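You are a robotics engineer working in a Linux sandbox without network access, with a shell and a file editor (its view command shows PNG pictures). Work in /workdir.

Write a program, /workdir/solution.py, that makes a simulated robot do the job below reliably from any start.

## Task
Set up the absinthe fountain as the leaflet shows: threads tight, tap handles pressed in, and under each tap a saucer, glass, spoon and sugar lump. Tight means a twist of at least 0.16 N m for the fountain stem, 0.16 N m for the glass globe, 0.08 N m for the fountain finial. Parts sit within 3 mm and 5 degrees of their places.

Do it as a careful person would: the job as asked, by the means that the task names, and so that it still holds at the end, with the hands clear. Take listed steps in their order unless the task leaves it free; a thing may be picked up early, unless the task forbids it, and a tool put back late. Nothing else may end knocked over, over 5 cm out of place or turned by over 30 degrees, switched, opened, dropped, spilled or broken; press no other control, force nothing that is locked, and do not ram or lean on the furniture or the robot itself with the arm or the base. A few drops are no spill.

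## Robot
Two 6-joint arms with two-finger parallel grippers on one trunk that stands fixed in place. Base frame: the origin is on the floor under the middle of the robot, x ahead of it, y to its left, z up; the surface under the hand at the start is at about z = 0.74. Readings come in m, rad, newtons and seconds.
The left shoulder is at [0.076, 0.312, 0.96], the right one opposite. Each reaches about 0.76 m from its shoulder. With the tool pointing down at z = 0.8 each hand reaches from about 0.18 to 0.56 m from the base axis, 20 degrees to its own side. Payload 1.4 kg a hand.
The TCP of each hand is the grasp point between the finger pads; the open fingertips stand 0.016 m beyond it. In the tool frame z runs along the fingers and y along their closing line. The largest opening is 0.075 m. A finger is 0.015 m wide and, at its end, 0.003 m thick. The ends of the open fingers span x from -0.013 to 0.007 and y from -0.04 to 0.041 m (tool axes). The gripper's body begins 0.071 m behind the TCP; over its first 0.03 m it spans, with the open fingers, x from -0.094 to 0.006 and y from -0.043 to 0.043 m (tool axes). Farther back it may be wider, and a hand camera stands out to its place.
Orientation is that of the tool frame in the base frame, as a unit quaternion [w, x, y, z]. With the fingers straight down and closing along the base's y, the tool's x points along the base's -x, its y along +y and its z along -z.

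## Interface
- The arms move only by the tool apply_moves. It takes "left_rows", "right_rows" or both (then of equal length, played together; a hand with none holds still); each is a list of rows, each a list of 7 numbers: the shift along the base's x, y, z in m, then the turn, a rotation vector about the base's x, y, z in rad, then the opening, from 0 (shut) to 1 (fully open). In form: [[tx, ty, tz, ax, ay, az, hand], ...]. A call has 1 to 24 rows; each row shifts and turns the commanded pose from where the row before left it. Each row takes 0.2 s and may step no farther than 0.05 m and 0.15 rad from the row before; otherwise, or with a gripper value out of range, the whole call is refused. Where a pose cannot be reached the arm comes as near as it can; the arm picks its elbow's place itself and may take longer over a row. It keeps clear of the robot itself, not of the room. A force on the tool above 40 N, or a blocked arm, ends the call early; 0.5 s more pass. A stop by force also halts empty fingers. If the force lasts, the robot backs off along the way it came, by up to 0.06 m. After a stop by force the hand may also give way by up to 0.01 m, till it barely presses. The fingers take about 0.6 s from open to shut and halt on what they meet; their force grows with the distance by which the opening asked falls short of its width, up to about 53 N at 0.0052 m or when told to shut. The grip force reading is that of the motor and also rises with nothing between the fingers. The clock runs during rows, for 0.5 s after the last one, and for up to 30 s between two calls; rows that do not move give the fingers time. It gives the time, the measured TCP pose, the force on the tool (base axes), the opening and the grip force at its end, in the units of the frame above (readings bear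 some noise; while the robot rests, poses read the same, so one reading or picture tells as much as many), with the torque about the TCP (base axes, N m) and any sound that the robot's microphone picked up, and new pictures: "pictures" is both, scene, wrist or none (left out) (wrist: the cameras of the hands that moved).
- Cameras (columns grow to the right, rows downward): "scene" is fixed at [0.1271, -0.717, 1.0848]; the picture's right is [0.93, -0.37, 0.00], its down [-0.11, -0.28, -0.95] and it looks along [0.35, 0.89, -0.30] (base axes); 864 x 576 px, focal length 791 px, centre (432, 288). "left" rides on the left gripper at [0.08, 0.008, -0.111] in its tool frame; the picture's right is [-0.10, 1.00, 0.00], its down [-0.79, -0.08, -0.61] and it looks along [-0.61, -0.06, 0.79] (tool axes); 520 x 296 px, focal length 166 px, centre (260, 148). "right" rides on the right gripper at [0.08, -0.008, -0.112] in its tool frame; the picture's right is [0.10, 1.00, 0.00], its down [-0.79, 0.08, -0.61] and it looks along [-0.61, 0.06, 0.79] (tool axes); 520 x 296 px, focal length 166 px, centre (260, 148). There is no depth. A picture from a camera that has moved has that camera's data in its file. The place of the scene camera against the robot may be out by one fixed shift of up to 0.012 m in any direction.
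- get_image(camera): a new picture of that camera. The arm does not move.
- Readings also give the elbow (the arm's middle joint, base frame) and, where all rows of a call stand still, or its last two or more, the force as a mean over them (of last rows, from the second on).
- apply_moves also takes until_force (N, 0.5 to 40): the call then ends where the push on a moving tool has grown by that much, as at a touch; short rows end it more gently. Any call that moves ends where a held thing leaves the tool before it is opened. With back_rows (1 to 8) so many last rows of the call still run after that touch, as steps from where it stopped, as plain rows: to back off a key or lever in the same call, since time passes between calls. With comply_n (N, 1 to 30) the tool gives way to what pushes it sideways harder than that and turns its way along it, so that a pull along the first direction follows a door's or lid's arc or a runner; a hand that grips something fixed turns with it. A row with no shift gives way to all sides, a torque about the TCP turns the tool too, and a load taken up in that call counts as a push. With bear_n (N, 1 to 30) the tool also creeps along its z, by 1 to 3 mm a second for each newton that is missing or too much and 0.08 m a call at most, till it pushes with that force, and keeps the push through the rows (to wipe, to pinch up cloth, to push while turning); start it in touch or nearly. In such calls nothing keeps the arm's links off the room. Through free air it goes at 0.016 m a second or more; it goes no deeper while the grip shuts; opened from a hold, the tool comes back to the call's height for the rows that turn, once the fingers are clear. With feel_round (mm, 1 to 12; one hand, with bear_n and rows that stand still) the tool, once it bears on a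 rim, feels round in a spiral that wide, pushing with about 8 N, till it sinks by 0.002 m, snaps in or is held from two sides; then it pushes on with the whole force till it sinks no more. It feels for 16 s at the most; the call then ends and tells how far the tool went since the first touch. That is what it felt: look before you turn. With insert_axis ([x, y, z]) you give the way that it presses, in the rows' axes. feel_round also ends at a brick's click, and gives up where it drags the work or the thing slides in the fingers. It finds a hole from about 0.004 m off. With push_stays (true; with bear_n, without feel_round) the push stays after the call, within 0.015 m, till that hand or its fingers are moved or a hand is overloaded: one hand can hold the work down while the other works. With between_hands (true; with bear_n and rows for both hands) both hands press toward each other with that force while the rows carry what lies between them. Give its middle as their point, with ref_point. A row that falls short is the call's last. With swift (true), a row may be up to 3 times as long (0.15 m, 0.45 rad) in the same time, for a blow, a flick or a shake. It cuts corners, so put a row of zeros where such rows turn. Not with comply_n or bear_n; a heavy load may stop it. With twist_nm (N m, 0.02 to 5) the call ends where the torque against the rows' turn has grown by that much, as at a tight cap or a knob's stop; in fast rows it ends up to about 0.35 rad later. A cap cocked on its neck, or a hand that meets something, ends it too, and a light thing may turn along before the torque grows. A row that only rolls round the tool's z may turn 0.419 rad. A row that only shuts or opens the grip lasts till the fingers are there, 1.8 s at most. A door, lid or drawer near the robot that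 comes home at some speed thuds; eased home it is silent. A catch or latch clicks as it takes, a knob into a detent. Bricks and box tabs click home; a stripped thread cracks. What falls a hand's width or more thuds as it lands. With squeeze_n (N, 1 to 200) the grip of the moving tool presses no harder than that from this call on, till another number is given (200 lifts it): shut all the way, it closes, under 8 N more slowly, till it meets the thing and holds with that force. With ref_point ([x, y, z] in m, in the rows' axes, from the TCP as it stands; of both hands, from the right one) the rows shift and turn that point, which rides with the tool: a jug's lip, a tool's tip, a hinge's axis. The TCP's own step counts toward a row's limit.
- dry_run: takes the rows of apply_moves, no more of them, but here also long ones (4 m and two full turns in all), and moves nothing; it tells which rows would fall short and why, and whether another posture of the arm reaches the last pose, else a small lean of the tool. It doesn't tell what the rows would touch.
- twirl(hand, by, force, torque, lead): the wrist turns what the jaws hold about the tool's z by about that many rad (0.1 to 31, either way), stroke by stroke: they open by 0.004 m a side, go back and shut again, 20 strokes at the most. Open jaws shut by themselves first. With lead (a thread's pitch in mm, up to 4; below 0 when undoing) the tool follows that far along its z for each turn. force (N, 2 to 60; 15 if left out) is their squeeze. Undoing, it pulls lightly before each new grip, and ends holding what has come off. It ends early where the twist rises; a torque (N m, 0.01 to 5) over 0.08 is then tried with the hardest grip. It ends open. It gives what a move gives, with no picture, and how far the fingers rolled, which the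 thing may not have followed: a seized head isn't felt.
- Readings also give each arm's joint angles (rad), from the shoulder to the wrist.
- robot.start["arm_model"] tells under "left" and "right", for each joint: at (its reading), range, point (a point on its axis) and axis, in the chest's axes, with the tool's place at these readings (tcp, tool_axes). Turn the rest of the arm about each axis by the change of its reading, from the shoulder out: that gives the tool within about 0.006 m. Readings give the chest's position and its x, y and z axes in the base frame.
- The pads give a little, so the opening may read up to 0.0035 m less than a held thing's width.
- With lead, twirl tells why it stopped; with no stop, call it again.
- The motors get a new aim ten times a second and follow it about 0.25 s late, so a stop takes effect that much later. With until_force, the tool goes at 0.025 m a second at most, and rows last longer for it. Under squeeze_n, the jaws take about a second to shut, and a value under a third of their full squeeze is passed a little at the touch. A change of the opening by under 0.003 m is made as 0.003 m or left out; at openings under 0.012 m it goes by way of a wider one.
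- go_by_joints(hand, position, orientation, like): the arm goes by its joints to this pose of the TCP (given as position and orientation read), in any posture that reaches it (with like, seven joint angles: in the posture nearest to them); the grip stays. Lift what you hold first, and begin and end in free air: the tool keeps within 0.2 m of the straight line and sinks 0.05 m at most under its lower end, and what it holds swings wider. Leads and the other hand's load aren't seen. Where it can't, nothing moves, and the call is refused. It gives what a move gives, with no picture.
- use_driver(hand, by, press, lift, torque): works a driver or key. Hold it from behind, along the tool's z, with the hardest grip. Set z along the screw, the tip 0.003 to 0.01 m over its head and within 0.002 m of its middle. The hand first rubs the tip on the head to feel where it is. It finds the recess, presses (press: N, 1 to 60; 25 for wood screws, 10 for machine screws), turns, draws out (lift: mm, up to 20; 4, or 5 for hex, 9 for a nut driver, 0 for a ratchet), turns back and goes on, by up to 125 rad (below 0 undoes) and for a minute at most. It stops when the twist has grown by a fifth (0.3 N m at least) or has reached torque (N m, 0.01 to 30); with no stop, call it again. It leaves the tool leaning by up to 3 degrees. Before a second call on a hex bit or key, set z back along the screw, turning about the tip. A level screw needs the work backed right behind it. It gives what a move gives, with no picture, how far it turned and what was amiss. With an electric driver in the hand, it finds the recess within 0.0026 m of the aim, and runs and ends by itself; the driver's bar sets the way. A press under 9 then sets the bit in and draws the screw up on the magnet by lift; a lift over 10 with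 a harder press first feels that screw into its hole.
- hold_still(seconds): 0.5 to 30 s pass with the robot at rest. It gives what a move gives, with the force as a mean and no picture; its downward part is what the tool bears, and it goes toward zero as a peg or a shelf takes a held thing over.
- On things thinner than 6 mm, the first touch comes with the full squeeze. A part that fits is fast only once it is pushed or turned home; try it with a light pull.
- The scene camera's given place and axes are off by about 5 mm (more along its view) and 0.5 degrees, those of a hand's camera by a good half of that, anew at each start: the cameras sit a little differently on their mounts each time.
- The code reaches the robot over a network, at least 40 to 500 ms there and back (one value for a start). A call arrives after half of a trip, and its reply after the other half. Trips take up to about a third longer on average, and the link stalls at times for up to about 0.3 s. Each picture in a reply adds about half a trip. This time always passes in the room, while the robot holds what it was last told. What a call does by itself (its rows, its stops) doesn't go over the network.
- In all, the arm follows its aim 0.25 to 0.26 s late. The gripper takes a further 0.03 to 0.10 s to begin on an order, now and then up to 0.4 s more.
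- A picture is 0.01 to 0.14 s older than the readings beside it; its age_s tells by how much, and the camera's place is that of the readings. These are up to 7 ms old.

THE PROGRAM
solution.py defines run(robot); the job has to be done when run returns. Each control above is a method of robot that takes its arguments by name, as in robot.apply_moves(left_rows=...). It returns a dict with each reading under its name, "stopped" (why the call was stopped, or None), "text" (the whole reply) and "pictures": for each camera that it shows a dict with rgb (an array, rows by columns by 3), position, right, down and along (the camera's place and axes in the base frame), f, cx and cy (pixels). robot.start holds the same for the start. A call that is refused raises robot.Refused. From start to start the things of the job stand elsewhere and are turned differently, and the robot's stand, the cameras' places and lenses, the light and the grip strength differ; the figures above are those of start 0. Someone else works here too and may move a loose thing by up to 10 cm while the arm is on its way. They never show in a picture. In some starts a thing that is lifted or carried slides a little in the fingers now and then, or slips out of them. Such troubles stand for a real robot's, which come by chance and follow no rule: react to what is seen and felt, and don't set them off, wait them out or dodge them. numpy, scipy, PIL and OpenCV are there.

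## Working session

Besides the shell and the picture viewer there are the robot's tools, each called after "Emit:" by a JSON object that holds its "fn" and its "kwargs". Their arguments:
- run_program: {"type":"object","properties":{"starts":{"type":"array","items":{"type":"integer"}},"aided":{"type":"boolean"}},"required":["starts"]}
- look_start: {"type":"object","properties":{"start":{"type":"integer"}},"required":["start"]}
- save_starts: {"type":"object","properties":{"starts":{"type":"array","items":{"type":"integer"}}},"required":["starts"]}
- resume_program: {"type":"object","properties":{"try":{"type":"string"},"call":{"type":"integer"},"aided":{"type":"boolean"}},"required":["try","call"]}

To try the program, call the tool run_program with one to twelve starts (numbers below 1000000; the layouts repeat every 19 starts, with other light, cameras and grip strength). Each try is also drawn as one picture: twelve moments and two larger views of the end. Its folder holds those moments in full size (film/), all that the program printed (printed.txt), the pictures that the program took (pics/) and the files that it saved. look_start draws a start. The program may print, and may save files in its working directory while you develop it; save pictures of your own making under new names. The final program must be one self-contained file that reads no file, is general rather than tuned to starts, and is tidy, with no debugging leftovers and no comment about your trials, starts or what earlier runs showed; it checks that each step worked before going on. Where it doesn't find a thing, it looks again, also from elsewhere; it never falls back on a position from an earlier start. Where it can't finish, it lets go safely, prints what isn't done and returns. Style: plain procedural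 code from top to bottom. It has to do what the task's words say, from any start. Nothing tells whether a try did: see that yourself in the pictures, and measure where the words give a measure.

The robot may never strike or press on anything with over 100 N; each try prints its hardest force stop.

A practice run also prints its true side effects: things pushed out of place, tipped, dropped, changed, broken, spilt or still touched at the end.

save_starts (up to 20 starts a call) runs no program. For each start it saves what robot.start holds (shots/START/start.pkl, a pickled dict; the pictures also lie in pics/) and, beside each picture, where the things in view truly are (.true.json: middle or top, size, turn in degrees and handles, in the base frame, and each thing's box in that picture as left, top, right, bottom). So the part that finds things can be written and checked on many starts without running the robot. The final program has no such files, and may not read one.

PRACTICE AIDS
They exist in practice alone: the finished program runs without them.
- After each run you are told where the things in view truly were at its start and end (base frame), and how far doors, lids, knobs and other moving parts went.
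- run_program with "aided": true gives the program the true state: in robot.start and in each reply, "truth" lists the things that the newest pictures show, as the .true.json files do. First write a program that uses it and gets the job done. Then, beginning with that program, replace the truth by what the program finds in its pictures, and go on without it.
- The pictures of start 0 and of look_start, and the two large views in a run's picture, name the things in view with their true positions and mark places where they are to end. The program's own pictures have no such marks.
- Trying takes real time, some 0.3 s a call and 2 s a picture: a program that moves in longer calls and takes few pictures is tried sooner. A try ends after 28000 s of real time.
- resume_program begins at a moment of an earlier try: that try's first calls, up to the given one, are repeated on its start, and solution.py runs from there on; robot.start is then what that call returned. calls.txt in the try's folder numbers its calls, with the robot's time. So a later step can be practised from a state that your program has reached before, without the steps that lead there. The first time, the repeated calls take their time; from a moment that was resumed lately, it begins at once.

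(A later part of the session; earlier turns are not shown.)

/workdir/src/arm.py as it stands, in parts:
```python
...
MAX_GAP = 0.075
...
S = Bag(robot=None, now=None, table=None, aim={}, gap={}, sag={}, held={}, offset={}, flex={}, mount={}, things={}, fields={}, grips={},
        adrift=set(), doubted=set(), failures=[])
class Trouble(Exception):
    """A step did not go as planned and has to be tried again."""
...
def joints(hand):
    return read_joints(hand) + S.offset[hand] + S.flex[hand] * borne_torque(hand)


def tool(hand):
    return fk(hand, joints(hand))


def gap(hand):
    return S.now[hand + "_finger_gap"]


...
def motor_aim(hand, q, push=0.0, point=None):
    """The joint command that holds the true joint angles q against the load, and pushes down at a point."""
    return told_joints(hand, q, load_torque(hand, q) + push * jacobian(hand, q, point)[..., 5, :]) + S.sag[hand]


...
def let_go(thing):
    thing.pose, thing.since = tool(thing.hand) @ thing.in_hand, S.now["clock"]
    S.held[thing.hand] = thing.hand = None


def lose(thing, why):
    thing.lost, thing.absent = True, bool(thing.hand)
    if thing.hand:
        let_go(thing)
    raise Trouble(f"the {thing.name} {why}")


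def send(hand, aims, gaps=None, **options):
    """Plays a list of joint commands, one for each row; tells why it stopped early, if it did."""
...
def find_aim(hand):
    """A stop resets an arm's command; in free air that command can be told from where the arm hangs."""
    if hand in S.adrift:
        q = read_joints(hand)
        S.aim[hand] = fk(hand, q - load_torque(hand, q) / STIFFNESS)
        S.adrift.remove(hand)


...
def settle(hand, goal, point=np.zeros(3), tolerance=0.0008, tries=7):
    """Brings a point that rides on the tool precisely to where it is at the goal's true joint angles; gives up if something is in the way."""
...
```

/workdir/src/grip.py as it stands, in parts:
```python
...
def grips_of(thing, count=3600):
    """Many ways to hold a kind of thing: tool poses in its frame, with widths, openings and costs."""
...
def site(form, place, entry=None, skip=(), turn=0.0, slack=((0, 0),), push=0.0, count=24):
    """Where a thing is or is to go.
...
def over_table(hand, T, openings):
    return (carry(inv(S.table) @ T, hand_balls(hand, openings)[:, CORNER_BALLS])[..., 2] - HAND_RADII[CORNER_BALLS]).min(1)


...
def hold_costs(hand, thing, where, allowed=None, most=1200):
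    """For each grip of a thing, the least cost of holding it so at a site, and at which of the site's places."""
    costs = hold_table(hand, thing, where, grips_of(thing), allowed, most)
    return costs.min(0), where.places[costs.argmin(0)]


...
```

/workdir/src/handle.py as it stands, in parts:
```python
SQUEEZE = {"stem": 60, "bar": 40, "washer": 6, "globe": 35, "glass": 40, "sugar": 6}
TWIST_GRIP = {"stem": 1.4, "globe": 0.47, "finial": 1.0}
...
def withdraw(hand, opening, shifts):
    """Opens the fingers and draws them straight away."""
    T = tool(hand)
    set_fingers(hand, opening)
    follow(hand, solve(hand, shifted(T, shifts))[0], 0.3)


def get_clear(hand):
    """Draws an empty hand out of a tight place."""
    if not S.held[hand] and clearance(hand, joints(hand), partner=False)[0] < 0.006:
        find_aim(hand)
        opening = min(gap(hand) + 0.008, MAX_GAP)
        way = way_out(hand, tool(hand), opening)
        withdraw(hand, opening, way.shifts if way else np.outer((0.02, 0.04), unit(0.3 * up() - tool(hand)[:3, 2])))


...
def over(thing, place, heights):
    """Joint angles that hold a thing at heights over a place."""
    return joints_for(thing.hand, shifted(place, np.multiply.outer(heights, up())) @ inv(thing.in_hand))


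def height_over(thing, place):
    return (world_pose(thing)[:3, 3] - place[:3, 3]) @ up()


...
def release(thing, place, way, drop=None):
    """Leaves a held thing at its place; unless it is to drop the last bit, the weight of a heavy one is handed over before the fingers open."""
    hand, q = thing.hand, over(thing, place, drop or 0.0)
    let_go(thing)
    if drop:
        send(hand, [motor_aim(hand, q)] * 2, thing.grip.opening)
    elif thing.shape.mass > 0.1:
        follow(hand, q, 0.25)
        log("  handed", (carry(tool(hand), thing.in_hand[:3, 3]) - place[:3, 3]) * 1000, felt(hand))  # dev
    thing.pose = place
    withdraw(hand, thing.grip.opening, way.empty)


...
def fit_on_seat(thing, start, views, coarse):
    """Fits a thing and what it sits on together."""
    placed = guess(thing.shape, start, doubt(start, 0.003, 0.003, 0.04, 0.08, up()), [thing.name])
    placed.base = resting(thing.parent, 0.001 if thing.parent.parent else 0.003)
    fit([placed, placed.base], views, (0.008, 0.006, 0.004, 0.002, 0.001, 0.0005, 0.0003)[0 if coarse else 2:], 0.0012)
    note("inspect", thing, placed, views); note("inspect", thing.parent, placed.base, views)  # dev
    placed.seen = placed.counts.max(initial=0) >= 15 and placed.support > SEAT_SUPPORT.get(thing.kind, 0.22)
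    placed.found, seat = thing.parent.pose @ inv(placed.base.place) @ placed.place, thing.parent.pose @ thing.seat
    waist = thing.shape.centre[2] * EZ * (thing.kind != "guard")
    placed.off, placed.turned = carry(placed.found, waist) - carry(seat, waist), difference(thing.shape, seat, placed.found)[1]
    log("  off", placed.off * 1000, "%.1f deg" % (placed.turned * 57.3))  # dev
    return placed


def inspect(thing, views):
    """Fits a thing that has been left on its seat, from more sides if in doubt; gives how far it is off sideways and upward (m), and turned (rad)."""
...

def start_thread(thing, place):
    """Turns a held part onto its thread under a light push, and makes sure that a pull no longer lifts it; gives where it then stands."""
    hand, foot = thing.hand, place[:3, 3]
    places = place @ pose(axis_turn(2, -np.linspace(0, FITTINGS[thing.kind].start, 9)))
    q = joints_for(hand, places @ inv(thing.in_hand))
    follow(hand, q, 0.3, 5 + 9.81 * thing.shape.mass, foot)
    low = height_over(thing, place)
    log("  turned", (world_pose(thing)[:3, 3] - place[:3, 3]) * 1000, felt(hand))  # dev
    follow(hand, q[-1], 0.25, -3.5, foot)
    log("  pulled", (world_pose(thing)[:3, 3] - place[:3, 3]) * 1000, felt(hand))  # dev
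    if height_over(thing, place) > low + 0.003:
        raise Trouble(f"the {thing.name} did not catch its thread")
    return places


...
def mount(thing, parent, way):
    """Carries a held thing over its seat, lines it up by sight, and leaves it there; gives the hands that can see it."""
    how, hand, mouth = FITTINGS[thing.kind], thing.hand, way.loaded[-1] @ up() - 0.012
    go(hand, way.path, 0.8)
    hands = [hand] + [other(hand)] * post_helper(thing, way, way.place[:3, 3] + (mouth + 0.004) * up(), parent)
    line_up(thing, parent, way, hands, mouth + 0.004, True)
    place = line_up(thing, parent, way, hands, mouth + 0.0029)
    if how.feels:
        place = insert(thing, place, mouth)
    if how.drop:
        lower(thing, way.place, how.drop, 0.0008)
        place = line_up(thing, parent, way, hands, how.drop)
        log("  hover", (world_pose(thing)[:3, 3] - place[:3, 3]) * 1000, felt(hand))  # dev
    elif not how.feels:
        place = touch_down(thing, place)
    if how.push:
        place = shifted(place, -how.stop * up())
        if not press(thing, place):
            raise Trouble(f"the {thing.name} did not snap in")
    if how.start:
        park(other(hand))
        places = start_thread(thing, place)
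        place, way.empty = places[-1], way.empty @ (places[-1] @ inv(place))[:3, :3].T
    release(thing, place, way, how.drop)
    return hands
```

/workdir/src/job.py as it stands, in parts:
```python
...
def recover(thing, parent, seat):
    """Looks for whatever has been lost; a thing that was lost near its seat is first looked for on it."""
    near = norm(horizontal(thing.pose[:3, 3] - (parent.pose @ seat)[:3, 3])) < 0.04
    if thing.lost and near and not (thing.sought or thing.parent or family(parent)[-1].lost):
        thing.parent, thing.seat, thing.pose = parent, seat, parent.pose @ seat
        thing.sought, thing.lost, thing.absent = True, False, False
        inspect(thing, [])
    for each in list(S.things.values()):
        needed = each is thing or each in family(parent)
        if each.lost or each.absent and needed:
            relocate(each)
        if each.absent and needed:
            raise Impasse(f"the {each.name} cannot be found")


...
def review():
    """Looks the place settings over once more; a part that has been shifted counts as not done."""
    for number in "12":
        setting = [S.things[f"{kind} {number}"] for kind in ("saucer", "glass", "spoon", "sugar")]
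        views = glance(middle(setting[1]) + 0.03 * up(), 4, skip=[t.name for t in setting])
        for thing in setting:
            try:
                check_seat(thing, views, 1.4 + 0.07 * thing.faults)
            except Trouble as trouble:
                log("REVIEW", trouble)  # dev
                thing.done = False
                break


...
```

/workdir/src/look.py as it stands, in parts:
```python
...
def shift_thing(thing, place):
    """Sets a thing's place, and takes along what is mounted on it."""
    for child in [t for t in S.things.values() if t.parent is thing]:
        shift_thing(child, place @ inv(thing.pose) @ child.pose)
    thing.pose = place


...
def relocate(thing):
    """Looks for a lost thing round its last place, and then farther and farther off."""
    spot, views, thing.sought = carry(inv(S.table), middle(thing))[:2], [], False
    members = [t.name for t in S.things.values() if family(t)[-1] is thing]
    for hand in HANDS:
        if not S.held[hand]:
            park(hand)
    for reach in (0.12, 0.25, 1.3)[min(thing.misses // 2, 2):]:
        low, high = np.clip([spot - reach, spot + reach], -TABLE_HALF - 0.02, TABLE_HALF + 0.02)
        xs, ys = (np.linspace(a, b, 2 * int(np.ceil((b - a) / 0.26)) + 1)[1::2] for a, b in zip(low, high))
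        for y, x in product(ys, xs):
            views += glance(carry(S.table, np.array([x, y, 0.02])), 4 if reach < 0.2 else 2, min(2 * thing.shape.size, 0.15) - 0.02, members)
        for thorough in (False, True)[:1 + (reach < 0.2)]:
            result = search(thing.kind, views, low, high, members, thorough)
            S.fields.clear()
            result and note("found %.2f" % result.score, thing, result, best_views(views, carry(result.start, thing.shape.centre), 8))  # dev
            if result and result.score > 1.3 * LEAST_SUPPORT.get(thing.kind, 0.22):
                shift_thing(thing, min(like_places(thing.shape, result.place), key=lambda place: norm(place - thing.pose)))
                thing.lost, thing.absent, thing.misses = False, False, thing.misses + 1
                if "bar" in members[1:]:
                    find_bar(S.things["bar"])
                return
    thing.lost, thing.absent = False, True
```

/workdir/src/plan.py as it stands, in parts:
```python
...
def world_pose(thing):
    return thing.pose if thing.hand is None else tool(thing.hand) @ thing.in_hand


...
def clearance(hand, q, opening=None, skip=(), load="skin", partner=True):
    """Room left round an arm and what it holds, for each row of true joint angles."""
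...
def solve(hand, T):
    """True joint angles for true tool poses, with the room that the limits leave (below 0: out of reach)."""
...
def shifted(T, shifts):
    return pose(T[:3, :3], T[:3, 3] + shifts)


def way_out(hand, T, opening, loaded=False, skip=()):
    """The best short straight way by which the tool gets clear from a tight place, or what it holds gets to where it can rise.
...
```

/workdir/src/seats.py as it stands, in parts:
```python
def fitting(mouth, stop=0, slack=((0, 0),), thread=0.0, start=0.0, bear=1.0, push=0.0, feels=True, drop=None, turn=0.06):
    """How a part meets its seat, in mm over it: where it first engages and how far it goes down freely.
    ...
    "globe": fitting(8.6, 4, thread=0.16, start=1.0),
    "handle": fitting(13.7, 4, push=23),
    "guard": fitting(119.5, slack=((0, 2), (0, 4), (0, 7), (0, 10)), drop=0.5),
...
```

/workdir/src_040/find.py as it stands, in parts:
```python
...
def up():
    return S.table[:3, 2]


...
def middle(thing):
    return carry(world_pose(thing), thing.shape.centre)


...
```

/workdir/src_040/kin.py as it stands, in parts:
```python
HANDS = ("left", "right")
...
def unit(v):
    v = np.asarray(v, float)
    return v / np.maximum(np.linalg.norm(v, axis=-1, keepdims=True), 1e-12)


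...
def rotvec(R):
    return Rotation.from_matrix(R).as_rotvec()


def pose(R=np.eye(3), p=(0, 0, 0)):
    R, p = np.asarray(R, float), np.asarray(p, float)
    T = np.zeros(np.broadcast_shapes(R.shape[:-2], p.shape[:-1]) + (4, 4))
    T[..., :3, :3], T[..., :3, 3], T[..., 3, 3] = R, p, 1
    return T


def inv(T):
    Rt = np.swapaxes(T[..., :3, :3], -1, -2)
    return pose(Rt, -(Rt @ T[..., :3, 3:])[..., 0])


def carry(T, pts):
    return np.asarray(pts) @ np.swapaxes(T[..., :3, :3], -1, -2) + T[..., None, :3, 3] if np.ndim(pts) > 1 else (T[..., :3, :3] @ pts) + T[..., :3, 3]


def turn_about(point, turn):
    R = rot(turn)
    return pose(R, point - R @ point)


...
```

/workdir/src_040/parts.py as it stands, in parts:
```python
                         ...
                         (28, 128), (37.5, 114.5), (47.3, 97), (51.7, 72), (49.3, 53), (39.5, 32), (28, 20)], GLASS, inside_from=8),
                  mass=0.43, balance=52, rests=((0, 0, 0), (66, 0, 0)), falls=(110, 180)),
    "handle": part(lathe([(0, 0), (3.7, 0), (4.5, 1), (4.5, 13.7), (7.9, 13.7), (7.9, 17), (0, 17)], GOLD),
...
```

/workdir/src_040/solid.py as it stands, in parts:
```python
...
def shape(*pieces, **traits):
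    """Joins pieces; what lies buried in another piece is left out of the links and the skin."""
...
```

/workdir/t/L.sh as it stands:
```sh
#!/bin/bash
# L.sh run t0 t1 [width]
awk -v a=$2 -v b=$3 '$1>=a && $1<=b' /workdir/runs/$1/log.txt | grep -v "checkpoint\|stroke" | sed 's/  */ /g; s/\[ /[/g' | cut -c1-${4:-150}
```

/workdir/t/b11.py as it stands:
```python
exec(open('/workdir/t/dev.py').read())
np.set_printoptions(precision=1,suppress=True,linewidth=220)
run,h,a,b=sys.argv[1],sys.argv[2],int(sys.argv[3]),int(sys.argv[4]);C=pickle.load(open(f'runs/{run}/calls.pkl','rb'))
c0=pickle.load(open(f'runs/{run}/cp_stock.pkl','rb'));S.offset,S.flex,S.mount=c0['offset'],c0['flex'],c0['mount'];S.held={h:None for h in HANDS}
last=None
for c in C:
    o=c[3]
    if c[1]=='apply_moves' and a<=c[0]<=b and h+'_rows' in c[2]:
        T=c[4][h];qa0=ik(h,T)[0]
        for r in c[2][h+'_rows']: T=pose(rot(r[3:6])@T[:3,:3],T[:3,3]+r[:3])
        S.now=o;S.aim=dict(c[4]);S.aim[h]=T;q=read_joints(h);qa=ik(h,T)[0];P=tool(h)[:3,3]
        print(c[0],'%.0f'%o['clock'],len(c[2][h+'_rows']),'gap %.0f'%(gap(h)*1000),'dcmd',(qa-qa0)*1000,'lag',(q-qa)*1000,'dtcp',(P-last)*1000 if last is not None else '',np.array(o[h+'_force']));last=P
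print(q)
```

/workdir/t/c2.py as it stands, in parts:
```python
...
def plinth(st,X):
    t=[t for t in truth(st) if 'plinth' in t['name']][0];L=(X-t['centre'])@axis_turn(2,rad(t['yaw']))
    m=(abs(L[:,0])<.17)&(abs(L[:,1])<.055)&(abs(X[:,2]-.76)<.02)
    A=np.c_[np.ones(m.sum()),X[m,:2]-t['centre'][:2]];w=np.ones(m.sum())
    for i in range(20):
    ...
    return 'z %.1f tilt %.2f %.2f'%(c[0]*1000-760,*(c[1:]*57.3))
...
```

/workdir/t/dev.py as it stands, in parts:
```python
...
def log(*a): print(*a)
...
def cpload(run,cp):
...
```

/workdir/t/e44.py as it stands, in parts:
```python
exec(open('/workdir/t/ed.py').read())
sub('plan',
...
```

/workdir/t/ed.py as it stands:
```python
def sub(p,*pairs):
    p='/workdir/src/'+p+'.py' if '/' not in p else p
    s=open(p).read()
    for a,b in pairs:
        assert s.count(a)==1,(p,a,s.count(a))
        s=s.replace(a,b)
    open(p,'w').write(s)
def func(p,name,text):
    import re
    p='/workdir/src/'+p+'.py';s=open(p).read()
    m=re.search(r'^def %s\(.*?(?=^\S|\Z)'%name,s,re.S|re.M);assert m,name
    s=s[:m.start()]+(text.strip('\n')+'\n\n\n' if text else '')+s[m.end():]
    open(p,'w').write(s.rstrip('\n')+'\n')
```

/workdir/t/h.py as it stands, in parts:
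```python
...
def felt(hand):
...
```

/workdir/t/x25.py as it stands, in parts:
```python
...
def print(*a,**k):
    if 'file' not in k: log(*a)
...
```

```bash
cd /workdir; cat src/sight.py; cat src/survey.py
```

```text
THIRDS = np.full(3, 1 / 3, np.float32)
SWELLING = (1.2, 0.45)


def ramp(x, low, high):
    return np.clip((x - low) / (high - low), 0, 1)


def lookup(image, pixels):
    pixels = np.float32(pixels)
    return cv2.remap(image, pixels[..., 0], pixels[..., 1], cv2.INTER_LINEAR, borderMode=cv2.BORDER_REPLICATE)


def tints(view, rgb):
    """Warmth and yellow-green of colours, whatever their brightness and the camera's cast."""
    red, green, blue = (rgb[..., k] * view.balance[k] for k in range(3))
    total = red + green + blue + 30
    return (red - blue) / total, (green - (red + blue) / 2) / total, total / 3 - 10


def likeness(view, rgb, material):
    """How well colours suit a material, from 0 to 1."""
    warm, green, light = tints(view, rgb)
    if material == GOLD:
        return np.maximum(ramp(warm, 0.08, 0.2) * ramp(green, -0.002, 0.025), ramp(light, 190, 220) * ramp(green, 0.008, 0.025))
    if material == WOOD:
        return ramp(warm, 0.07, 0.14) * ramp(green, 0.025, 0.005) * ramp(green, -0.1, -0.06)
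    if material == RED:
        return ramp(green, -0.06, -0.12) * ramp(warm, 0.08, 0.18)
    if material == BLUE:
        return ramp(warm, -0.08, -0.18)
    if material == BLACK:
        return ramp(light, 0.8 * view.level, 0.5 * view.level)
    return ramp(light, 1.2 * view.level, 1.8 * view.level) * ramp(np.abs(warm), 0.14, 0.08)


def prepare(view):
    """Measures a picture's colour cast, the brightness of its greys and its grain."""
    rgb = np.float32(view.rgb[::3, ::3]).reshape(-1, 3)
    light = rgb.mean(1)
    grey = rgb[(np.ptp(rgb, axis=1) < 0.35 * light) & (light > 25) & (light < 235)]
    ratio = np.median(grey / grey.mean(1, keepdims=True), 0) if len(grey) > 100 else np.ones(3)
    view.mask, view.balance = hand_mask(view), np.float32(1 / ratio)
    view.level = float(np.clip(np.percentile(light, 45), 45, 110))
    view.grain = float(np.median(np.abs(np.diff(np.float32(view.rgb[::4, :, 1]), 2, axis=1)))) / 1.65 + 0.5


def place_in(view, thing):
    return thing.pose if thing.hand is None else view.tools[thing.hand] @ thing.in_hand


def behind_hand(view, points):
    return lookup(view.mask, project(view, np.atleast_2d(points))[0][None])[0] > 0


def screens_before(view, centre, size, skip=()):
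    """The pieces of the hands and the known things that may hide something round a point."""
    way = view.pose[:3, 3] - centre
    items = [(t.shape, place_in(view, t), 0.0006) for t in S.things.values() if t.name not in skip and t.since <= view.time and not t.absent]
    items += [(form, view.tools[hand] @ place, -0.0008) for hand in HANDS for form, place in hand_parts(view.gaps[hand])]
    screens = [screen for item in items for screen in opaque(*item)]
    frames, boxes = np.array([frame for _, frame, _ in screens]), np.array([piece.box for piece, _, _ in screens])
    share = np.linspace(0, 0.95, 20)[:, None]
    line = carry(inv(frames), centre + share * way)
    away = norm(np.maximum(np.maximum(boxes[:, :1] - line, line - boxes[:, 1:]), 0), axis=-1)
    return [screen for screen, near in zip(screens, (away < (1 - share.T) * size + norm(way) / 40).any(1)) if near]


def behind_arm(view, points):
    balls, rays = view.arm[:, :3] - view.pose[:3, 3], points - view.pose[:3, 3]
    along, length = balls @ rays.T, rays ** 2 @ np.ones(3)
    nearest = np.clip(along / length, 0, 1)
    return (nearest * (nearest * length - 2 * along) < (view.arm[:, 3] ** 2 - balls ** 2 @ np.ones(3))[:, None]).any(0)


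def in_picture(view, pixels, depth, border=3):
    return (depth > 0.02) & (np.abs(pixels[..., 0] - view.centre[0]) < view.centre[0] - border) & (
        np.abs(pixels[..., 1] - view.centre[1]) < view.centre[1] - border)


def edges_in(view, form, place, screens=(), most=200):
    """The edges of a shape that a picture should show."""
    points, normals, materials, outline = contour(form, place, view.pose[:3, 3])
    pixels, depth = project(view, points)
    kept = np.nonzero(in_picture(view, pixels, depth))[0]
    spacing = 1.6
    kept = kept[thinned(pixels[kept], spacing)]
    if len(kept) > 1.5 * most:
        kept = kept[thinned(pixels[kept], spacing * len(kept) / most / 1.2)]
    kept = kept[~blocked(opaque(form, place) + list(screens), points[kept], view.pose[:3, 3]) & ~behind_arm(view, points[kept])]
    across = unit((normals[kept] @ view.pose[:3, :3])[:, :2])
    return Bag(points=points[kept], normals=normals[kept], pixels=pixels[kept], depth=depth[kept], across=across,
               materials=materials[kept], outline=outline[kept])


def edge_profiles(view, edges, reach):
    """How strongly the picture shows each edge at offsets across it, in half pixels from -reach to reach."""
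    offsets = np.arange(-2 * reach - 3, 2 * reach + 4) / 2
    line = edges.pixels[:, None] + offsets[:, None] * edges.across[:, None]
    along = edges.across[:, None, ::-1] * (0.9, -0.9)
    image = view.rgb
    left, middle, right = (np.float32(lookup(image, line + k * along)) for k in (-1, 0, 1))
    colours = (left + middle + right) / 3
    step = colours[:, 4:-2] - colours[:, 2:-4]
    change = np.sqrt(np.maximum(3 * step ** 2 @ THIRDS - 2 * (step @ THIRDS) ** 2, 0))
    sideways = np.sqrt((right - left)[:, 3:-3] ** 2 @ THIRDS) / 1.8
    floor = view.grain + 0.045 * (colours[:, 3:-3] @ THIRDS + 20)
    strength = change ** 2 / (change ** 2 + floor ** 2 + 2 * sideways ** 2)
    cue = np.full(strength.shape, 0.3)
    for material in (GOLD, WOOD, RED, BLUE, WHITE):
        rows = (edges.materials == material) & edges.outline
        if rows.any():
            like = likeness(view, colours[rows], material)
            cue[rows] = np.clip(like[:, :-6] - like[:, 6:], 0.3 if material == WHITE else -0.4, 1)
    return strength * (0.45 + 0.55 * cue), change


def glass_profiles(edges, rows, strength, scale):
    """Glass shows as a band of many edges that stops at its outline; tells how clearly it stops at each offset, along a stretch of outline."""
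    spread, inward, outward = np.hypot(0.002 * scale * np.array([0.7, 0.3, 1.8]), (0.8, 0, 2))
    smooth = ndimage.gaussian_filter1d(strength[rows], spread, mode="nearest")
    inner, outer = (ndimage.shift(smooth, (0, shift), order=1, mode="nearest") for shift in (inward, -outward))
    points, across = edges.points[rows], edges.across[rows]
    near = np.exp(-0.5 * (norm(points - points[:, None], axis=2) / 0.015) ** 2) * np.maximum(across @ across.T, 0) ** 4
    return 3.6 * np.maximum(near @ (inner - 1.2 * outer) / (near.sum(1, keepdims=True) + 1), 0)


def peaks_of(strength, change):
    """Keeps the strengths only where the change is at its steepest, and tells the offsets of those places."""
    before, here, after = change[:, :-2], change[:, 1:-1], change[:, 2:]
    shift = np.clip((after - before) / np.maximum(2 * (2 * here - before - after), 1e-6), -0.5, 0.5)
    offsets = (np.arange(here.shape[1]) - (here.shape[1] - 1) / 2 + shift) / 2
    return strength[:, 1:-1] * ((here >= before) & (here > after)) * np.sqrt(np.sqrt(here / (here.max(1, keepdims=True) + 1e-6))), offsets


def edge_slopes(view, edges, place):
    """Pixels that each edge moves across itself for a turn about, and a shift along, the shape's own axes."""
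    R = view.pose[:3, :3]
    pull = np.c_[edges.across, -((edges.pixels - view.centre) / view.f * edges.across).sum(1)] @ R.T * (view.f / edges.depth)[:, None]
    return np.c_[np.cross(edges.points - place[:3, 3], pull) @ place[:3, :3], pull @ place[:3, :3]]


def guess(form, place, spread, skip=(), hand=None):
    """A shape's supposed place, in the base frame or a hand's tool frame; spread is its covariance in the shape's own axes."""
    return Bag(form=form, start=place, place=place, prior=np.linalg.inv(spread), skip=skip, hand=hand)


def edge_misses(view, form, place, screens, width, flaws=np.zeros(4)):
    """How far each edge lies from the likeliest edge of the picture near it, with its weight, and how well the picture bears it out.

    The picture's flaws, in pixels, are a shift and a swelling of glass and of other outlines.
    """
    edges = edges_in(view, form, place, screens)
    if len(edges.points) < 8:
        return None
    scale = view.f / np.median(edges.depth)
    sigma = np.hypot(width * scale, 0.7)
    glassy = edges.materials == GLASS
    slopes = np.c_[edge_slopes(view, edges, place), edges.across, glassy, edges.outline & ~glassy]
    edges.pixels = edges.pixels + flaws[:2] + (slopes[:, -2:] @ flaws[2:])[:, None] * edges.across
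    strength, change = edge_profiles(view, edges, int(min(2.2 * sigma + 2, 24) + 0.004 * scale * glassy.any()))
    if glassy.any():
        strength[glassy] = change[glassy] = glass_profiles(edges, glassy, strength, scale)
    strength, offsets = peaks_of(strength, change)
    weights = strength * np.exp(-0.5 * (offsets / sigma) ** 2)
    best = np.arange(len(weights)), weights.argmax(1)
    trust = np.where(glassy, 0.6 / max(3, glassy.sum() / 25), 1 / max(3, (~glassy).sum() / 25))
    weight = trust * weights[best] ** 2 / (weights.sum(1) + 0.05) / (0.3 + 0.15 * sigma + 0.0002 * scale) ** 2
    support = np.average((strength * np.exp(-0.5 * (offsets / np.hypot(0.8, 0.0005 * scale)) ** 2)).max(1), weights=1 - 0.7 * glassy)
    return Bag(slopes=slopes, miss=offsets[best], weight=weight, support=support, scale=scale)


def fit(guesses, views, ranges=(0.004, 0.002, 0.001, 0.0005, 0.0003), shake=0.0006):
    """Fits the places of shapes to the edges in pictures, together with each picture's flaws; shake is how far (m) a picture may be shifted."""
    size, holders = 6 * len(guesses), [item.hand for item in guesses]
    flaws = np.zeros((len(views), 2 + 2 * len(guesses)))
    for item in guesses:
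        item.frames = [np.eye(4) if item.hand is None else view.tools[item.hand] for view in views]
        item.screens = [screens_before(view, carry(frame @ item.start, item.form.centre), item.form.size + 0.01, item.skip)
                        for view, frame in zip(views, item.frames)]
    for width in ranges:
        H, g, answers = linalg.block_diag(*[item.prior for item in guesses]), [], []
        for item in guesses:
            moved = inv(item.start) @ item.place
            g = np.r_[g, -item.prior @ np.r_[rotvec(moved[:3, :3]), moved[:3, 3]]]
            item.each, item.counts = np.zeros((2, len(views)))
        for v, view in enumerate(views):
            rows, shaky = np.zeros((0, size + flaws.shape[1] + 1)), 0.15
            for k, item in enumerate(guesses):
                own = np.r_[0, 1, 2 * k + 2, 2 * k + 3]
                seen = edge_misses(view, item.form, item.frames[v] @ item.place, item.screens[v], width, flaws[v, own])
                if seen:
                    new = np.zeros((len(seen.miss), rows.shape[1]))
                    new[:, np.r_[6 * k:6 * k + 6, size + own, -1]] = np.c_[seen.slopes, seen.miss] * np.sqrt(seen.weight)[:, None]
                    rows, item.each[v], item.counts[v] = np.r_[rows, new], seen.support, len(seen.miss)
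                    shaky = shaky if view.hand in holders else np.hypot(0.3, shake * seen.scale)
            A, prior = rows.T @ rows, np.r_[shaky, shaky, np.tile(SWELLING, len(guesses))] ** -2
            answers.append(np.linalg.solve(A[size:-1, size:-1] + np.diag(prior), np.c_[A[size:-1, :size], A[size:-1, -1] - prior * flaws[v]]))
            H, g = H + A[:size, :size] - A[:size, size:-1] @ answers[-1][:, :-1], g + A[:size, -1] - A[:size, size:-1] @ answers[-1][:, -1]
        steps = np.linalg.solve(H, g)
        flaws += np.reshape([answer @ np.r_[-steps, 1] for answer in answers], flaws.shape)
        for item, step in zip(guesses, steps.reshape(-1, 6)):
            item.place = item.place @ pose(rot(step[:3]), step[3:])
    for k, item in enumerate(guesses):
        weights = np.sqrt(np.minimum(item.counts, 100))
        item.spread, item.support = np.linalg.inv(H)[6 * k:6 * k + 6, 6 * k:6 * k + 6], float(item.each @ weights / (weights.sum() + 1e-9))
        item.times, item.flaws = np.array([view.time for view in views]), flaws
    return guesses[0]


def doubt(place, shift, lift, tilt, turn, up=EZ):
    """A covariance in a shape's own axes, from spreads (m, rad) across and about the upright."""
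    axis = place[:3, :3].T @ up
    along = np.outer(axis, axis)
    result = np.zeros((6, 6))
    result[:3, :3] = turn ** 2 * along + tilt ** 2 * (np.eye(3) - along)
    result[3:, 3:] = lift ** 2 * along + shift ** 2 * (np.eye(3) - along)
    return result
TABLE_Z = 0.74
SURVEY = {
    "left": [(0.32, 0.40, 0.93, 10, 100, 10), (0.34, 0.50, 0.95, -50, 90, -40), (0.42, 0.61, 0.95, -30, 50, -30),
             (0.40, 0.68, 0.94, 30, 70, 20), (0.45, 0.58, 0.94, 40, 60, -20), (0.32, 0.58, 1.15, 10, 50, 60),
             (0.38, 0.56, 0.93, -10, 40, -10), (0.30, 0.49, 0.93, -10, 55, -70), (0.45, 0.30, 0.93, 30, 45, -40),
             (0.45, 0.33, 0.93, -60, 90, 50), (0.45, 0.11, 0.93, -60, 45, 20), (0.35, 0.11, 0.93, 0, 65, -10),
             (0.35, 0.19, 1.15, 0, 50, 50), (0.36, 0.15, 0.93, 40, 35, 70), (0.42, 0.10, 0.93, -60, 90, -50)],
    "right": [(0.34, -0.35, 0.95, 90, 85, 60), (0.40, -0.38, 0.93, 60, 40, 20), (0.45, -0.28, 0.93, 70, 95, -50),
              (0.41, -0.01, 1.15, 50, 55, -100), (0.39, 0.11, 0.93, 60, 75, -70), (0.43, 0.15, 1.05, 20, 35, -50),
              (0.38, 0.10, 0.93, 60, 40, -100), (0.40, -0.02, 0.93, 40, 70, 20), (0.29, 0.01, 0.95, -40, 90, -30),
              (0.37, 0.11, 0.93, 50, 75, 50), (0.36, -0.03, 0.95, 10, 45, 70), (0.40, -0.20, 0.93, 50, 40, 60),
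              (0.46, -0.10, 0.93, 0, 62, 0), (0.46, -0.26, 0.93, 0, 62, 0), (0.33, -0.22, 0.93, 0, 85, 0)]}


def rest_joints(hand):
    return solve(hand, pose(aim(rad(35) * SIDE[hand], rad(75)), (0.27, 0.47 * SIDE[hand], 1.03)))[0]


def park(hand):
    if np.abs(joints(hand) - rest_joints(hand)).max() > 0.1:
        travel(hand, rest_joints(hand))


def begin(robot):
    S.robot, S.now, S.things, S.fields, S.adrift = robot, robot.start, {}, {}, set()
    for hand in HANDS:
        S.offset[hand], S.flex[hand], S.mount[hand] = np.zeros(6), USUAL_FLEX.copy(), nominal_mount(hand)
        S.held[hand], S.sag[hand], S.gap[hand], S.aim[hand] = None, np.zeros(6), gap(hand), fk(hand, read_joints(hand))
    add_thing("table", shape(block((150, -1500, 0), (1500, 1500, 1000 * TABLE_Z), GREY)), np.eye(4))
    add_thing("unknown", shape(block((200, -1500, 700), (1500, 1500, 885), GREY), block((560, -1500, 700), (1500, 1500, 1020), GREY)), np.eye(4))


def survey():
    """Looks over the table from many sides and calibrates both arms from those pictures."""
    views = []
    park("right")
    for hand in HANDS:
        for k, (x, y, z, *angles) in enumerate(SURVEY[hand]):
            S.gap[hand] = MAX_GAP * (k % 2)
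            travel(hand, solve(hand, pose(aim(*rad(angles)), (x, y, z)))[0], 1.05, 0.012)
            send(hand, [aimed(hand)] * 2)
            views.append(snap(hand))
            describe(views[-1])
        park(hand)
    calibrate(views, match_views(views))
    return views
```

```bash
cd /workdir; grep -H "slipped out" runs/0[2-4]*/log.txt | sed 's/runs\///; s/\/log.txt//' | cut -c1-90; python3 t/b11.py 042_start33 left 1115 1120;  python3 t/b11.py 042_start34 left 459 467; t/L.sh 042_start34 825 880
```

```text
032_start3: 1462 TROUBLE the finial slipped out of the fingers
038_start18:  129 TROUBLE the saucer 2 slipped out of the fingers
039_start24: 1547 TROUBLE the guard slipped out of the fingers
039_start32:  254 TROUBLE the stem slipped out of the fingers
039_start32:  928 TROUBLE the globe slipped out of the fingers
040_start27:  332 TROUBLE the stem slipped out of the fingers
041_start14:  812 TROUBLE the spoon 1 slipped out of the fingers
042_start33: 1708 TROUBLE the guard slipped out of the fingers
042_start34:  851 TROUBLE the globe slipped out of the fingers
042_start50:  237 TROUBLE the stem slipped out of the fingers
1115 1703 3 gap 13 dcmd [0. 0. 0. 0. 0. 0.] lag [ 3.7  1.2 -1.1  3.9  3.2 -6.9] dtcp  [-0.2 -0.3 -0.1]
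1116 1705 6 gap 13 dcmd [ -1.8 -47.3 -61.5  97.4  -1.3  -1.4] lag [ 3.3 13.3 -1.6 13.6  6.6 -5.5] dtcp [ 1.4  1.1 28.5] [-0.9  0.  -0.7]
1117 1705 1 gap 13 dcmd [0. 0. 0. 0. 0. 0.] lag [ 3.3 13.5 -1.6 13.5  6.6 -5.5] dtcp [-0.   0.  -0.1] [ 0.9  0.1 -0.5]
1119 1708 15 gap 0 dcmd [-196.3 -557.4  -61.   326.8  196.1    6.4] lag [  84.2  245.1   11.7 -123.3  -82.5  -13. ] dtcp [ 49.5  75.5 179.1] [ 0.2 -1.  -1.5]
1120 1712 16 gap 0 dcmd [-373.3 -885.8  234.1  589.3 -236.6 -226.1] lag [ 7.3 -6.7 -1.3 -1.3  0.5  2.1] dtcp [-148.3  282.9  197. ] [ 1.3 -1.   4. ]
[ 0.5 -0.3  1.4  0.8  1.5 -0.2]
459 838 2 gap 75 dcmd [ -1.7   1.5  -2.4 -15.8  -0.1 -14.6] lag [  2.3   4.7  12.2 -26.4   0.2 -20.7] dtcp  [ 1.  -0.7 -0.8]
460 839 2 gap 75 dcmd [ -1.1   3.6  -5.6 -14.8  -0.1 -15.3] lag [  1.8   0.9  17.6 -32.6   0.2 -24.4] dtcp [1.1 0.4 2.6] [ 0.7 -1.3 -1. ]
461 840 2 gap 75 dcmd [ 0.4  4.9 -5.1  0.1  0.   0. ] lag [  2.3  -3.4  10.1 -30.6   2.2 -24.5] dtcp [ 1.  -1.7  4.2] [ 1.4 -0.8 -0.6]
462 841 2 gap 75 dcmd [-0.2  4.6 -0.4 17.5 -0.   0.2] lag [  1.2  -2.2   9.9 -46.4   0.6 -34.6] dtcp [-0.1  1.1 -4.1] [-0.4  0.4  0.8]
463 843 2 gap 75 dcmd [ 0.8  1.2  3.1  0.4  0.1 14.6] lag [  1.3   0.5   4.1 -29.6  -0.  -27.2] dtcp [-0.7 -0.2 -3.1] [-2.2  1.2  1.5]
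464 844 2 gap 75 dcmd [-0.1 -4.4  3.6  0.4  0.1  0.1] lag [  0.4   4.9   3.7 -34.9  -0.9 -28.3] dtcp [ 0.1  0.7 -0.6] [ 0.4 -0.7 -0.5]
465 845 2 gap 75 dcmd [ 0.7 -5.4  3.9 -0.3  0.1  0. ] lag [  0.6  10.5   0.1 -32.5  -0.8 -28.4] dtcp [-0.5 -0.3 -0.7] [ 0.8 -0.3 -0.5]
466 847 3 gap 65 dcmd [0. 0. 0. 0. 0. 0.] lag [  0.2   4.9   8.6 -43.7   0.1 -27.3] dtcp [-0.   0.5  2.3] [-0.5  0.3 -0.3]
467 851 11 gap 9 dcmd [   0.3 -135.7   42.   -62.8   20.9   59.2] lag [ -1.8  11.2  -2.5 -52.   -0.4 -47.5] dtcp [ 7.6 -3.7 82.2] [ 0.3  0.3 -0.3]
[ 0.8  1.3  0.9 -0.6  3.   1.5]
 826 [56] place globe d[0.3 2.6 0.3] r[0.1 0.1 -0.2] sup [56 59] [71 92]
 836 [57] place globe d[0.5 0.8 -1. ] r[0.3 0.2 -0.4] sup [60 60 46] [69 89 115]
 847 shut, expected 66.3 F[0.1 -0.5 -0.1] M[0.0, 0.04, -0.03] gap 65.3 grip 34
 847 #467 apply_moves stopped in row 11 (left hand): the held thing left the tool; the commanded pose is now the measured one
 851 TROUBLE the globe slipped out of the fingers
```

```bash
cd /workdir; for d in runs/039* runs/04[02]*; do awk -v d=$(basename $d) '/===== guard.*final/{g=$(NF-6)" "$(NF-1)} /hover/{h=$0} /  off \[/{o=$0} /TRUE guard/{sub(/.*off/,"",o); print d, g, o, $0}' $d/log.txt; done | sed 's/  */ /g; s/nom.*z/z/' | cut -c1-130; cat t/g3.py 2>/dev/null | head -5; ls t/*.py | tr '\n' ' '
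```

```text
040_start21 to ] [-0.1 1. 0.9] 0.8 deg 1730 TRUE guard par [0. 1.] z 313 yaw -1 tilt 0
040_start25 p34/34 1018.6] [ 1.5 -0.9 0.1] 1.2 deg 1460 TRUE guard par [-2. -1.] z 313 yaw -18 tilt 0
040_start27 p17/17 1015.9] [-2.4 0.2 -0. ] 0.5 deg 1920 TRUE guard par [-3. 1.] z 313 yaw 0 tilt 0
040_start27 p33/34 1014.1] [-0.2 -0.9 0.7] 0.4 deg 2089 TRUE guard par [-2. -1.] z 313 yaw 36 tilt 0
040_start29 p34/34 1015.4] [ 3. -0.4 1. ] 1.3 deg 2215 TRUE guard par [3. 0.] z 313 yaw -33 tilt 0
040_start29 p34/34 1015.5] [-1.5 0.4 0.5] 1.3 deg 2367 TRUE guard par [-1. 0.] z 313 yaw -2 tilt 0
040_start31 p32/32 1021.5] [-1.5 0.2 1.4] 0.4 deg 1540 TRUE guard par [-2. 0.] z 313 yaw -15 tilt 0
042_start34 p31/31 1018.8] [-1.2 1.8 1.5] 0.3 deg 1874 TRUE guard par [-2. 2.] z 313 yaw 39 tilt 0
042_start34 to ] [-1.1 2.5 1.1] 0.5 deg 1948 TRUE guard par [-2. 2.] z 313 yaw 39 tilt 0
042_start35 p22/22 1016.7] [0.2 0.1 1.2] 0.1 deg 1424 TRUE guard par [0. 0.] z 313 yaw 28 tilt 0
042_start36 p25/26 1016.1] [ 3.5 -1.2 0.7] 1.8 deg 1775 TRUE guard par [ 2. -2.] z 313 yaw 23 tilt 0
042_start36 p26/26 1016.8] [-0.9 0.5 0.9] 0.4 deg 2040 TRUE guard par [-2. 0.] z 313 yaw -42 tilt 0
042_start37 p35/35 1017.4] [-0.1 -0.5 1.2] 0.7 deg 1489 TRUE guard par [0. 0.] z 313 yaw -39 tilt 0
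042_start48 p30/30 1014.6] [-1.2 -0.4 0.8] 0.4 deg 1699 TRUE guard par [-2. 0.] z 313 yaw -33 tilt 0
exec(open('/workdir/t/g1.py').read().split("if __name__")[0])
s=int(sys.argv[1]);prep(s)
for n,p,seat in STEPS:
    t=S.things[n];par=S.things[p]
    if n=='guard': break
t/a1.py t/a2.py t/a3.py t/a4.py t/a5.py t/an1.py t/an2.py t/an3.py t/an4.py t/an5.py t/an6.py t/an7.py t/b1.py t/b10.py t/b11.py t/b12.py t/b13.py t/b14.py t/b15.py t/b16.py t/b17.py t/b2.py t/b3.py t/b4.py t/b5.py t/b6.py t/b7.py t/b8.py t/b9.py t/c1.py t/c2.py t/c3.py t/cl.py t/cp.py t/d1.py t/design.py t/dev.py t/e1.py t/e10.py t/e2.py t/e3.py t/e4.py t/e41.py t/e42.py t/e43.py t/e44.py t/ed.py t/ex1.py t/ex2.py t/ex3.py t/ex4.py t/ex5.py t/f0.py t/f1.py t/f2.py t/f3.py t/g1.py t/g10.py t/g2.py t/g3.py t/g4.py t/g5.py t/g6.py t/g7.py t/g8.py t/g9.py t/gl1.py t/gl2.py t/gl3.py t/gl4.py t/gl5.py t/gl6.py t/gl7.py t/gl8.py t/gl9.py t/h.py t/h1.py t/h2.py t/hy.py t/k0.py t/k1.py t/m1.py t/m2.py t/m3.py t/m4.py t/m5.py t/m6.py t/mk.py t/mont.py t/ov.py t/q1.py t/q2.py t/q3.py t/q4.py t/r1.py t/r2.py t/r3.py t/s1.py t/s2.py t/s3.py t/s4.py t/s5.py t/sfm.py t/sum.py t/tr.py t/tt.py t/tv.py t/v1.py t/v10.py t/v11.py t/v12.py t/v2.py t/v3.py t/v4.py t/v5.py t/v6.py t/v7.py t/v8.py t/v9.py t/w1.py t/x10.py t/x11.py t/x12.py t/x13.py t/x14.py t/x15.py t/x16.py t/x17.py t/x18.py t/x19.py t/x20.py t/x21.py t/x22.py t/x23.py t/x24.py t/x25.py t/x26.py t/yaws.py 
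```

```bash
cd /workdir; for s in 36 37 48; do echo $s; grep -B1 "TRUE \(sau\|gla\|spo\|sug\)" runs/042_start$s/log.txt | grep -v '^--' | sed 's/  */ /g; s/\[ /[/g; s/ tilt.*//' | paste - - | awk '{$2="";print}' | sed 's/\t/ /; s/ [0-9]* TRUE//' | cut -c1-110; done
```

```text
36
2775  [-0.9 -0.9 -0.2] 0.6 deg saucer 1 par [-1.8 -2.3] nom [-1.8 -2.3] z 9 yaw 23
2879  [-1.3 -0. -0.9] 0.5 deg saucer 2 par [-1.2 -0.7] nom [-1.2 -0.7] z 9 yaw 8
2987  [0.6 -1.3 1.1] 0.5 deg glass 1 par [0. -1.] nom [-1.8 -3.3] z 66 yaw 27
3111  [1.2 -1. 0.9] 0.8 deg glass 2 par [1. -1.] nom [-0.2 -1.7] z 66 yaw 24
3217  [0.8 0.4 -1. ] 0.7 deg spoon 1 par [0.8 -0.2] nom [-0.9 -3.5] z 130 yaw 0
3316  [0.1 1.6 -0.8] 1.6 deg spoon 2 par [-0.2 2.8] nom [-0.4 1.1] z 130 yaw 0
3423  [1.6 2.9 -0.4] 0.8 deg sugar 1 par [1.2 3.2] nom [0.2 -0.3] z 139 yaw 1
3515  [-1. -0.6 -0.3] 1.8 deg sugar 1 par [-0.8 -0.8] nom [-2.8 -4.3] z 139 yaw 1
3684  [1.4 0.9 -0.6] 0.9 deg sugar 2 par [1.2 1.2] nom [0.8 1.3] z 139 yaw -1
3767  [-1.2 -1.3 -0.8] 0.7 deg saucer 1 par [-1.8 -2.3] nom [-1.8 -2.3] z 9 yaw 23
3797  [0.1 -2.5 0.9] 0.5 deg glass 1 par [0. -1.] nom [-1.8 -3.3] z 66 yaw 27
3866  [-1.7 -0.4 -0.2] 0.2 deg saucer 2 par [-1.2 -0.7] nom [-1.2 -0.7] z 9 yaw 8
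3895  [1.5 -1.1 1.2] 0.4 deg glass 2 par [1. -1.] nom [-0.2 -1.7] z 66 yaw 24
3913  [-0.3 2.8 -1. ] 0.6 deg spoon 2 par [-0.2 1.8] nom [-0.4 0.1] z 130 yaw 0
3913  [1.4 0.9 -0.5] 0.5 deg sugar 2 par [1.2 1.2] nom [0.8 1.3] z 139 yaw -1
37
2154  [-0.2 0. 0.4] 0.7 deg saucer 1 par [0.7 -0.4] nom [0.7 -0.4] z 9 yaw -20
2255  [-0.6 -0.9 -0.9] 0.7 deg saucer 2 par [-1.7 -0.6] nom [-1.7 -0.6] z 9 yaw 40
2395  [0.3 -2.5 0.5] 0.3 deg glass 1 par [0. -3.] nom [0.7 -4.4] z 66 yaw 3
2503  [-0.2 0.6 1.8] 0.3 deg glass 1 par [-1. 1.] nom [-0.3 -0.4] z 66 yaw -2
2602  [-1.6 0.9 1.7] 0.7 deg glass 2 par [-1. 1.] nom [-2.7 0.4] z 66 yaw 29
2696  [-1.1 -0.6 -1.3] 0.5 deg spoon 1 par [-0.2 -0.8] nom [-0.5 -1.2] z 130 yaw -1
2797  [-1.3 -0. -1. ] 0.7 deg spoon 2 par [-1.2 0.2] nom [-3.9 0.7] z 130 yaw -1
2870  [1.5 1.5 -2. ] 0.8 deg spoon 2 par [0.8 1.8] nom [-1.9 2.2] z 130 yaw 0
2961  [1.1 1.2 -0.2] 1.6 deg sugar 1 par [0.2 0.8] nom [-0.3 -0.4] z 139 yaw 0
3062  [0.5 -1.1 -0.2] 1.2 deg sugar 2 par [0.2 -1.8] nom [-1.7 0.4] z 139 yaw 0
3090  [-0.6 -0.6 -1.5] 1.3 deg saucer 1 par [0.7 -1.4] nom [0.7 -1.4] z 9 yaw -20
3124  [1.6 -0.1 2.4] 1.5 deg glass 1 par [-1. 1.] nom [-0.3 -0.4] z 66 yaw -2
3124  [-0.6 -0.1 -0.2] 0.7 deg spoon 1 par [-0.2 -0.8] nom [-0.5 -1.2] z 130 yaw -1
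3149  [1.1 0.9 -0.4] 0.5 deg sugar 1 par [0.2 0.8] nom [-0.3 -0.4] z 139 yaw 0
3181  [-1.6 -0.6 -0.1] 0.5 deg saucer 2 par [-1.7 -0.6] nom [-1.7 -0.6] z 9 yaw 40
3201  [-1.6 2. 2.4] 1.4 deg glass 2 par [-1. 1.] nom [-2.7 0.4] z 66 yaw 29
3223  [1.5 1.5 -1.2] 1.6 deg spoon 2 par [0.8 1.8] nom [-1.9 2.2] z 130 yaw 0
3223  [0.7 -1.1 -0.2] 0.8 deg sugar 2 par [0.2 -1.8] nom [-1.7 0.4] z 139 yaw 0
48
2438  [-0.5 -1. -0.4] 0.1 deg saucer 1 par [-0.8 -1.2] nom [-0.8 -1.2] z 9 yaw -4
2526  [0.5 -0.2 -0.2] 0.6 deg saucer 2 par [-0.2 -0.8] nom [-0.2 -0.8] z 9 yaw 34
2683  [1.4 1.3 1.3] 0.3 deg glass 1 par [1. 2.] nom [1.2 0.8] z 66 yaw -18
2792  [-1.1 1.1 2.4] 0.5 deg glass 2 par [-2. 1.] nom [-2.2 0.2] z 66 yaw -27
2897  [-0.7 0.7 -1.1] 0.4 deg spoon 1 par [-0.1 0.3] nom [1. 1.2] z 130 yaw 0
2990  [3. -1.7 -0.6] 0.8 deg spoon 2 par [3.9 -1.7] nom [1.7 -1.5] z 130 yaw 0
3076  [-1. -0.9 -0.3] 1.4 deg spoon 2 par [0.9 -0.7] nom [-1.3 -0.5] z 130 yaw 0
3209  [-0.1 -0.3 -0.6] 2.4 deg sugar 1 par [-0.9 -0.3] nom [0.2 0.8] z 139 yaw -1
3308  [0.9 -0.9 -0.3] 1.0 deg sugar 2 par [1.1 -0.3] nom [-0.2 -0.8] z 139 yaw 0
3345  [-0.2 -0.6 -1.5] 0.7 deg saucer 1 par [0.2 -1.2] nom [0.2 -1.2] z 9 yaw -4
3383  [1.6 0.4 0.3] 1.7 deg glass 1 par [1. 2.] nom [1.2 0.8] z 66 yaw -18
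3383  [-0.2 0.8 -1.2] 0.4 deg spoon 1 par [-0.1 0.3] nom [1. 1.2] z 130 yaw 0
3383  [-0.7 -0.2 -0.9] 0.6 deg sugar 1 par [-0.9 -0.3] nom [0.2 0.8] z 139 yaw -1
3421  [-0.2 -1.1 0.2] 0.4 deg saucer 2 par [-0.2 -0.8] nom [-0.2 -0.8] z 9 yaw 34
3450  [-2.1 0.9 3.1] 0.5 deg glass 2 par [-2. 1.] nom [-2.2 0.2] z 66 yaw -27
3450  [0.7 -0.3 -1.1] 0.3 deg spoon 2 par [0.9 -0.7] nom [-1.3 -0.5] z 130 yaw 0
3450  [0.9 -1. -0.4] 0.7 deg sugar 2 par [1.1 -0.3] nom [-0.2 -0.8] z 139 yaw 0
```

```bash
cd /workdir; python3 - <<'E'
exec(open('/workdir/t/ed.py').read())
sub('arm',('''    thing.lost, thing.absent = True, bool(thing.hand)
    if thing.hand:
        let_go(thing)
''','''    """Gives a thing up for lost; if it was held, the fingers open and draw back from whatever may still stand between them."""
    thing.lost, hand = True, thing.hand
    if hand:
        let_go(thing)
        get_clear(hand, thing.grip.opening + 0.01)
        thing.pose = shifted(thing.pose, -carry(inv(S.table) @ thing.pose, thing.shape.skin)[:, 2].min() * up())
'''))
func('handle','get_clear','''def get_clear(hand, opening=0.0):
    """Draws an empty hand out of a tight place."""
    if not S.held[hand] and (opening or clearance(hand, joints(hand), partner=False)[0] < 0.006):
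        find_aim(hand)
        opening = min(max(opening, gap(hand) + 0.008), MAX_GAP)
        way = way_out(hand, tool(hand), opening)
        withdraw(hand, opening, way.shifts if way else np.outer((0.02, 0.04), unit(0.3 * up() - tool(hand)[:3, 2])))
''')
sub('handle',('"globe": 35, "glass": 40','"globe": 60, "glass": 40'),
('''    if drop:
        send(hand, [motor_aim(hand, q)] * 2, thing.grip.opening)
    elif thing.shape.mass > 0.1:
''','''    if thing.shape.mass > 0.1 and drop:
        send(hand, [motor_aim(hand, q)] * 2, thing.grip.opening)
    elif thing.shape.mass > 0.1:
'''),
('''            raise Trouble(f"the {thing.name} did not snap in")
''','''            raise Trouble(f"the {thing.name} did not snap in")
        place = square_bar(parent, thing, shifted(way.place, -how.stop * up()))
'''),
('''def start_thread(''','''def bar_skew(bar, place):
    """By what angle the tap bar at a place is turned from the line of the plinth."""
    off = inv(bar.parent.pose @ bar.seat) @ place
    return np.arctan(off[1, 0] / off[0, 0])


def square_bar(bar, handle, place):
    """Turns the tap bar into line by a handle that is held in it; gives the handle's new place."""
    turn = turn_about(bar.pose[:3, 3], -bar_skew(bar, bar.pose) * up())
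    shift_thing(bar, turn @ bar.pose)
    settle(handle.hand, over(handle, turn @ place, height_over(handle, place)), handle.in_hand[:3, 3], 0.001)
    log("  squared", np.degrees(rotvec(turn[:3, :3])), (world_pose(handle) - turn @ place)[:3, 3] * 1000, felt(handle.hand))  # dev
    return turn @ place


def start_thread('''),
('''    log("  off", placed.off''','''    if thing.kind == "handle":
        placed.turned = max(placed.turned, abs(bar_skew(thing.parent, placed.base.place)))
    log("  off", placed.off'''))
sub('seats',('fitting(13.7, 4, push=23)','fitting(13.7, 4, push=23, turn=0.052)'))
sub('parts',('falls=(110, 180)','falls=(58, 75, 84, 93, 101, 112, 180)'))
sub('look',('for thorough in (False, True)[:1 + (reach < 0.2)]:','for thorough in (False, True):'))
sub('job',('''        inspect(thing, [])
''','''        inspect(thing, [])
        thing.sought, thing.faults = False, thing.faults + 3
'''),('1.4 + 0.07 * thing.faults','1.65 + 0.07 * thing.faults'))
E
sed -n '/^def inspect/,/^def press/p' src/handle.py
cat > t/g11.py <<'E'
exec(open('/workdir/t/dev.py').read())
cpload(sys.argv[1],sys.argv[2]);t=S.things[sys.argv[3]];print(middle(t))
here=site(t.shape,t.pose,count=36)
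for rep in range(3):
  S.grips={}
  for h in HANDS:
    g=grips_of(t);T=here.places[:,None]@g.frames;q,reach=solve(h,T);ok=reach>0
    if not ok.any(): print(h,'unreach');continue
    p,k=np.nonzero(ok);ot=over_table(h,T[p,k],g.opening[k]);r2=np.minimum(reach[p,k],solve(h,here.checks[0][p]@T[p,k])[1])
    c=hold_costs(h,t,here)[0];print(h,len(g.cost),'reach',ok.sum(),'table',(ot>0).sum(),'both',((ot>0)&(r2>0)).sum(),'best over',np.sort(ot)[::-1][[0,3,10,50]]*1000,'finite',np.isfinite(c).sum(),c.min())
E
python3 t/g11.py 042_start35 guard finial
```

```text
def inspect(thing, views):
    """Fits a thing that has been left on its seat, from more sides if in doubt; gives how far it is off sideways and upward (m), and turned (rad)."""
    placed = fit_on_seat(thing, thing.pose, views, False)
    if not placed.seen or norm(placed.off) > 0.0018 or placed.turned > 0.04 or FITTINGS[thing.kind].drop and len(views) < 4:
        views = views[-3:] + glance(middle(thing), 3, skip=[t.name for t in S.things.values() if t in family(thing) or thing in family(t)])
        placed = fit_on_seat(thing, thing.pose, views, not placed.seen)
    if placed.support < 0.36 and not thing.fast:
        turned = fit_on_seat(thing, seat_scan(thing, views, 0.012), views, False)
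        placed = turned if turned.seen and turned.support > max(1.3 * placed.support, 0.27) else placed
    if not placed.seen:
        stays = borne_out(thing.parent, placed.base)
        if stays and thing.fast:
            return np.zeros(3), 0.0, 0.0
        if not thing.fast and (stays or not thing.parent.parent):
            thing.parent, thing.done = None, False
        lose(family(thing)[-1], "is not where it was put")
    shift_thing(thing, placed.found)
    return horizontal(placed.off), placed.off @ up(), placed.turned


def press(thing, place):
[ 0.74  -0.221  0.742]
left unreach
right 3600 reach 12066 table 0 both 0 best over [-0.396 -1.103 -1.535 -3.161] finite 0 inf
left unreach
right 3600 reach 12004 table 0 both 0 best over [-0.266 -1.045 -1.506 -2.881] finite 0 inf
left unreach
right 3600 reach 11386 table 0 both 0 best over [-0.573 -1.417 -1.906 -3.332] finite 0 inf
```

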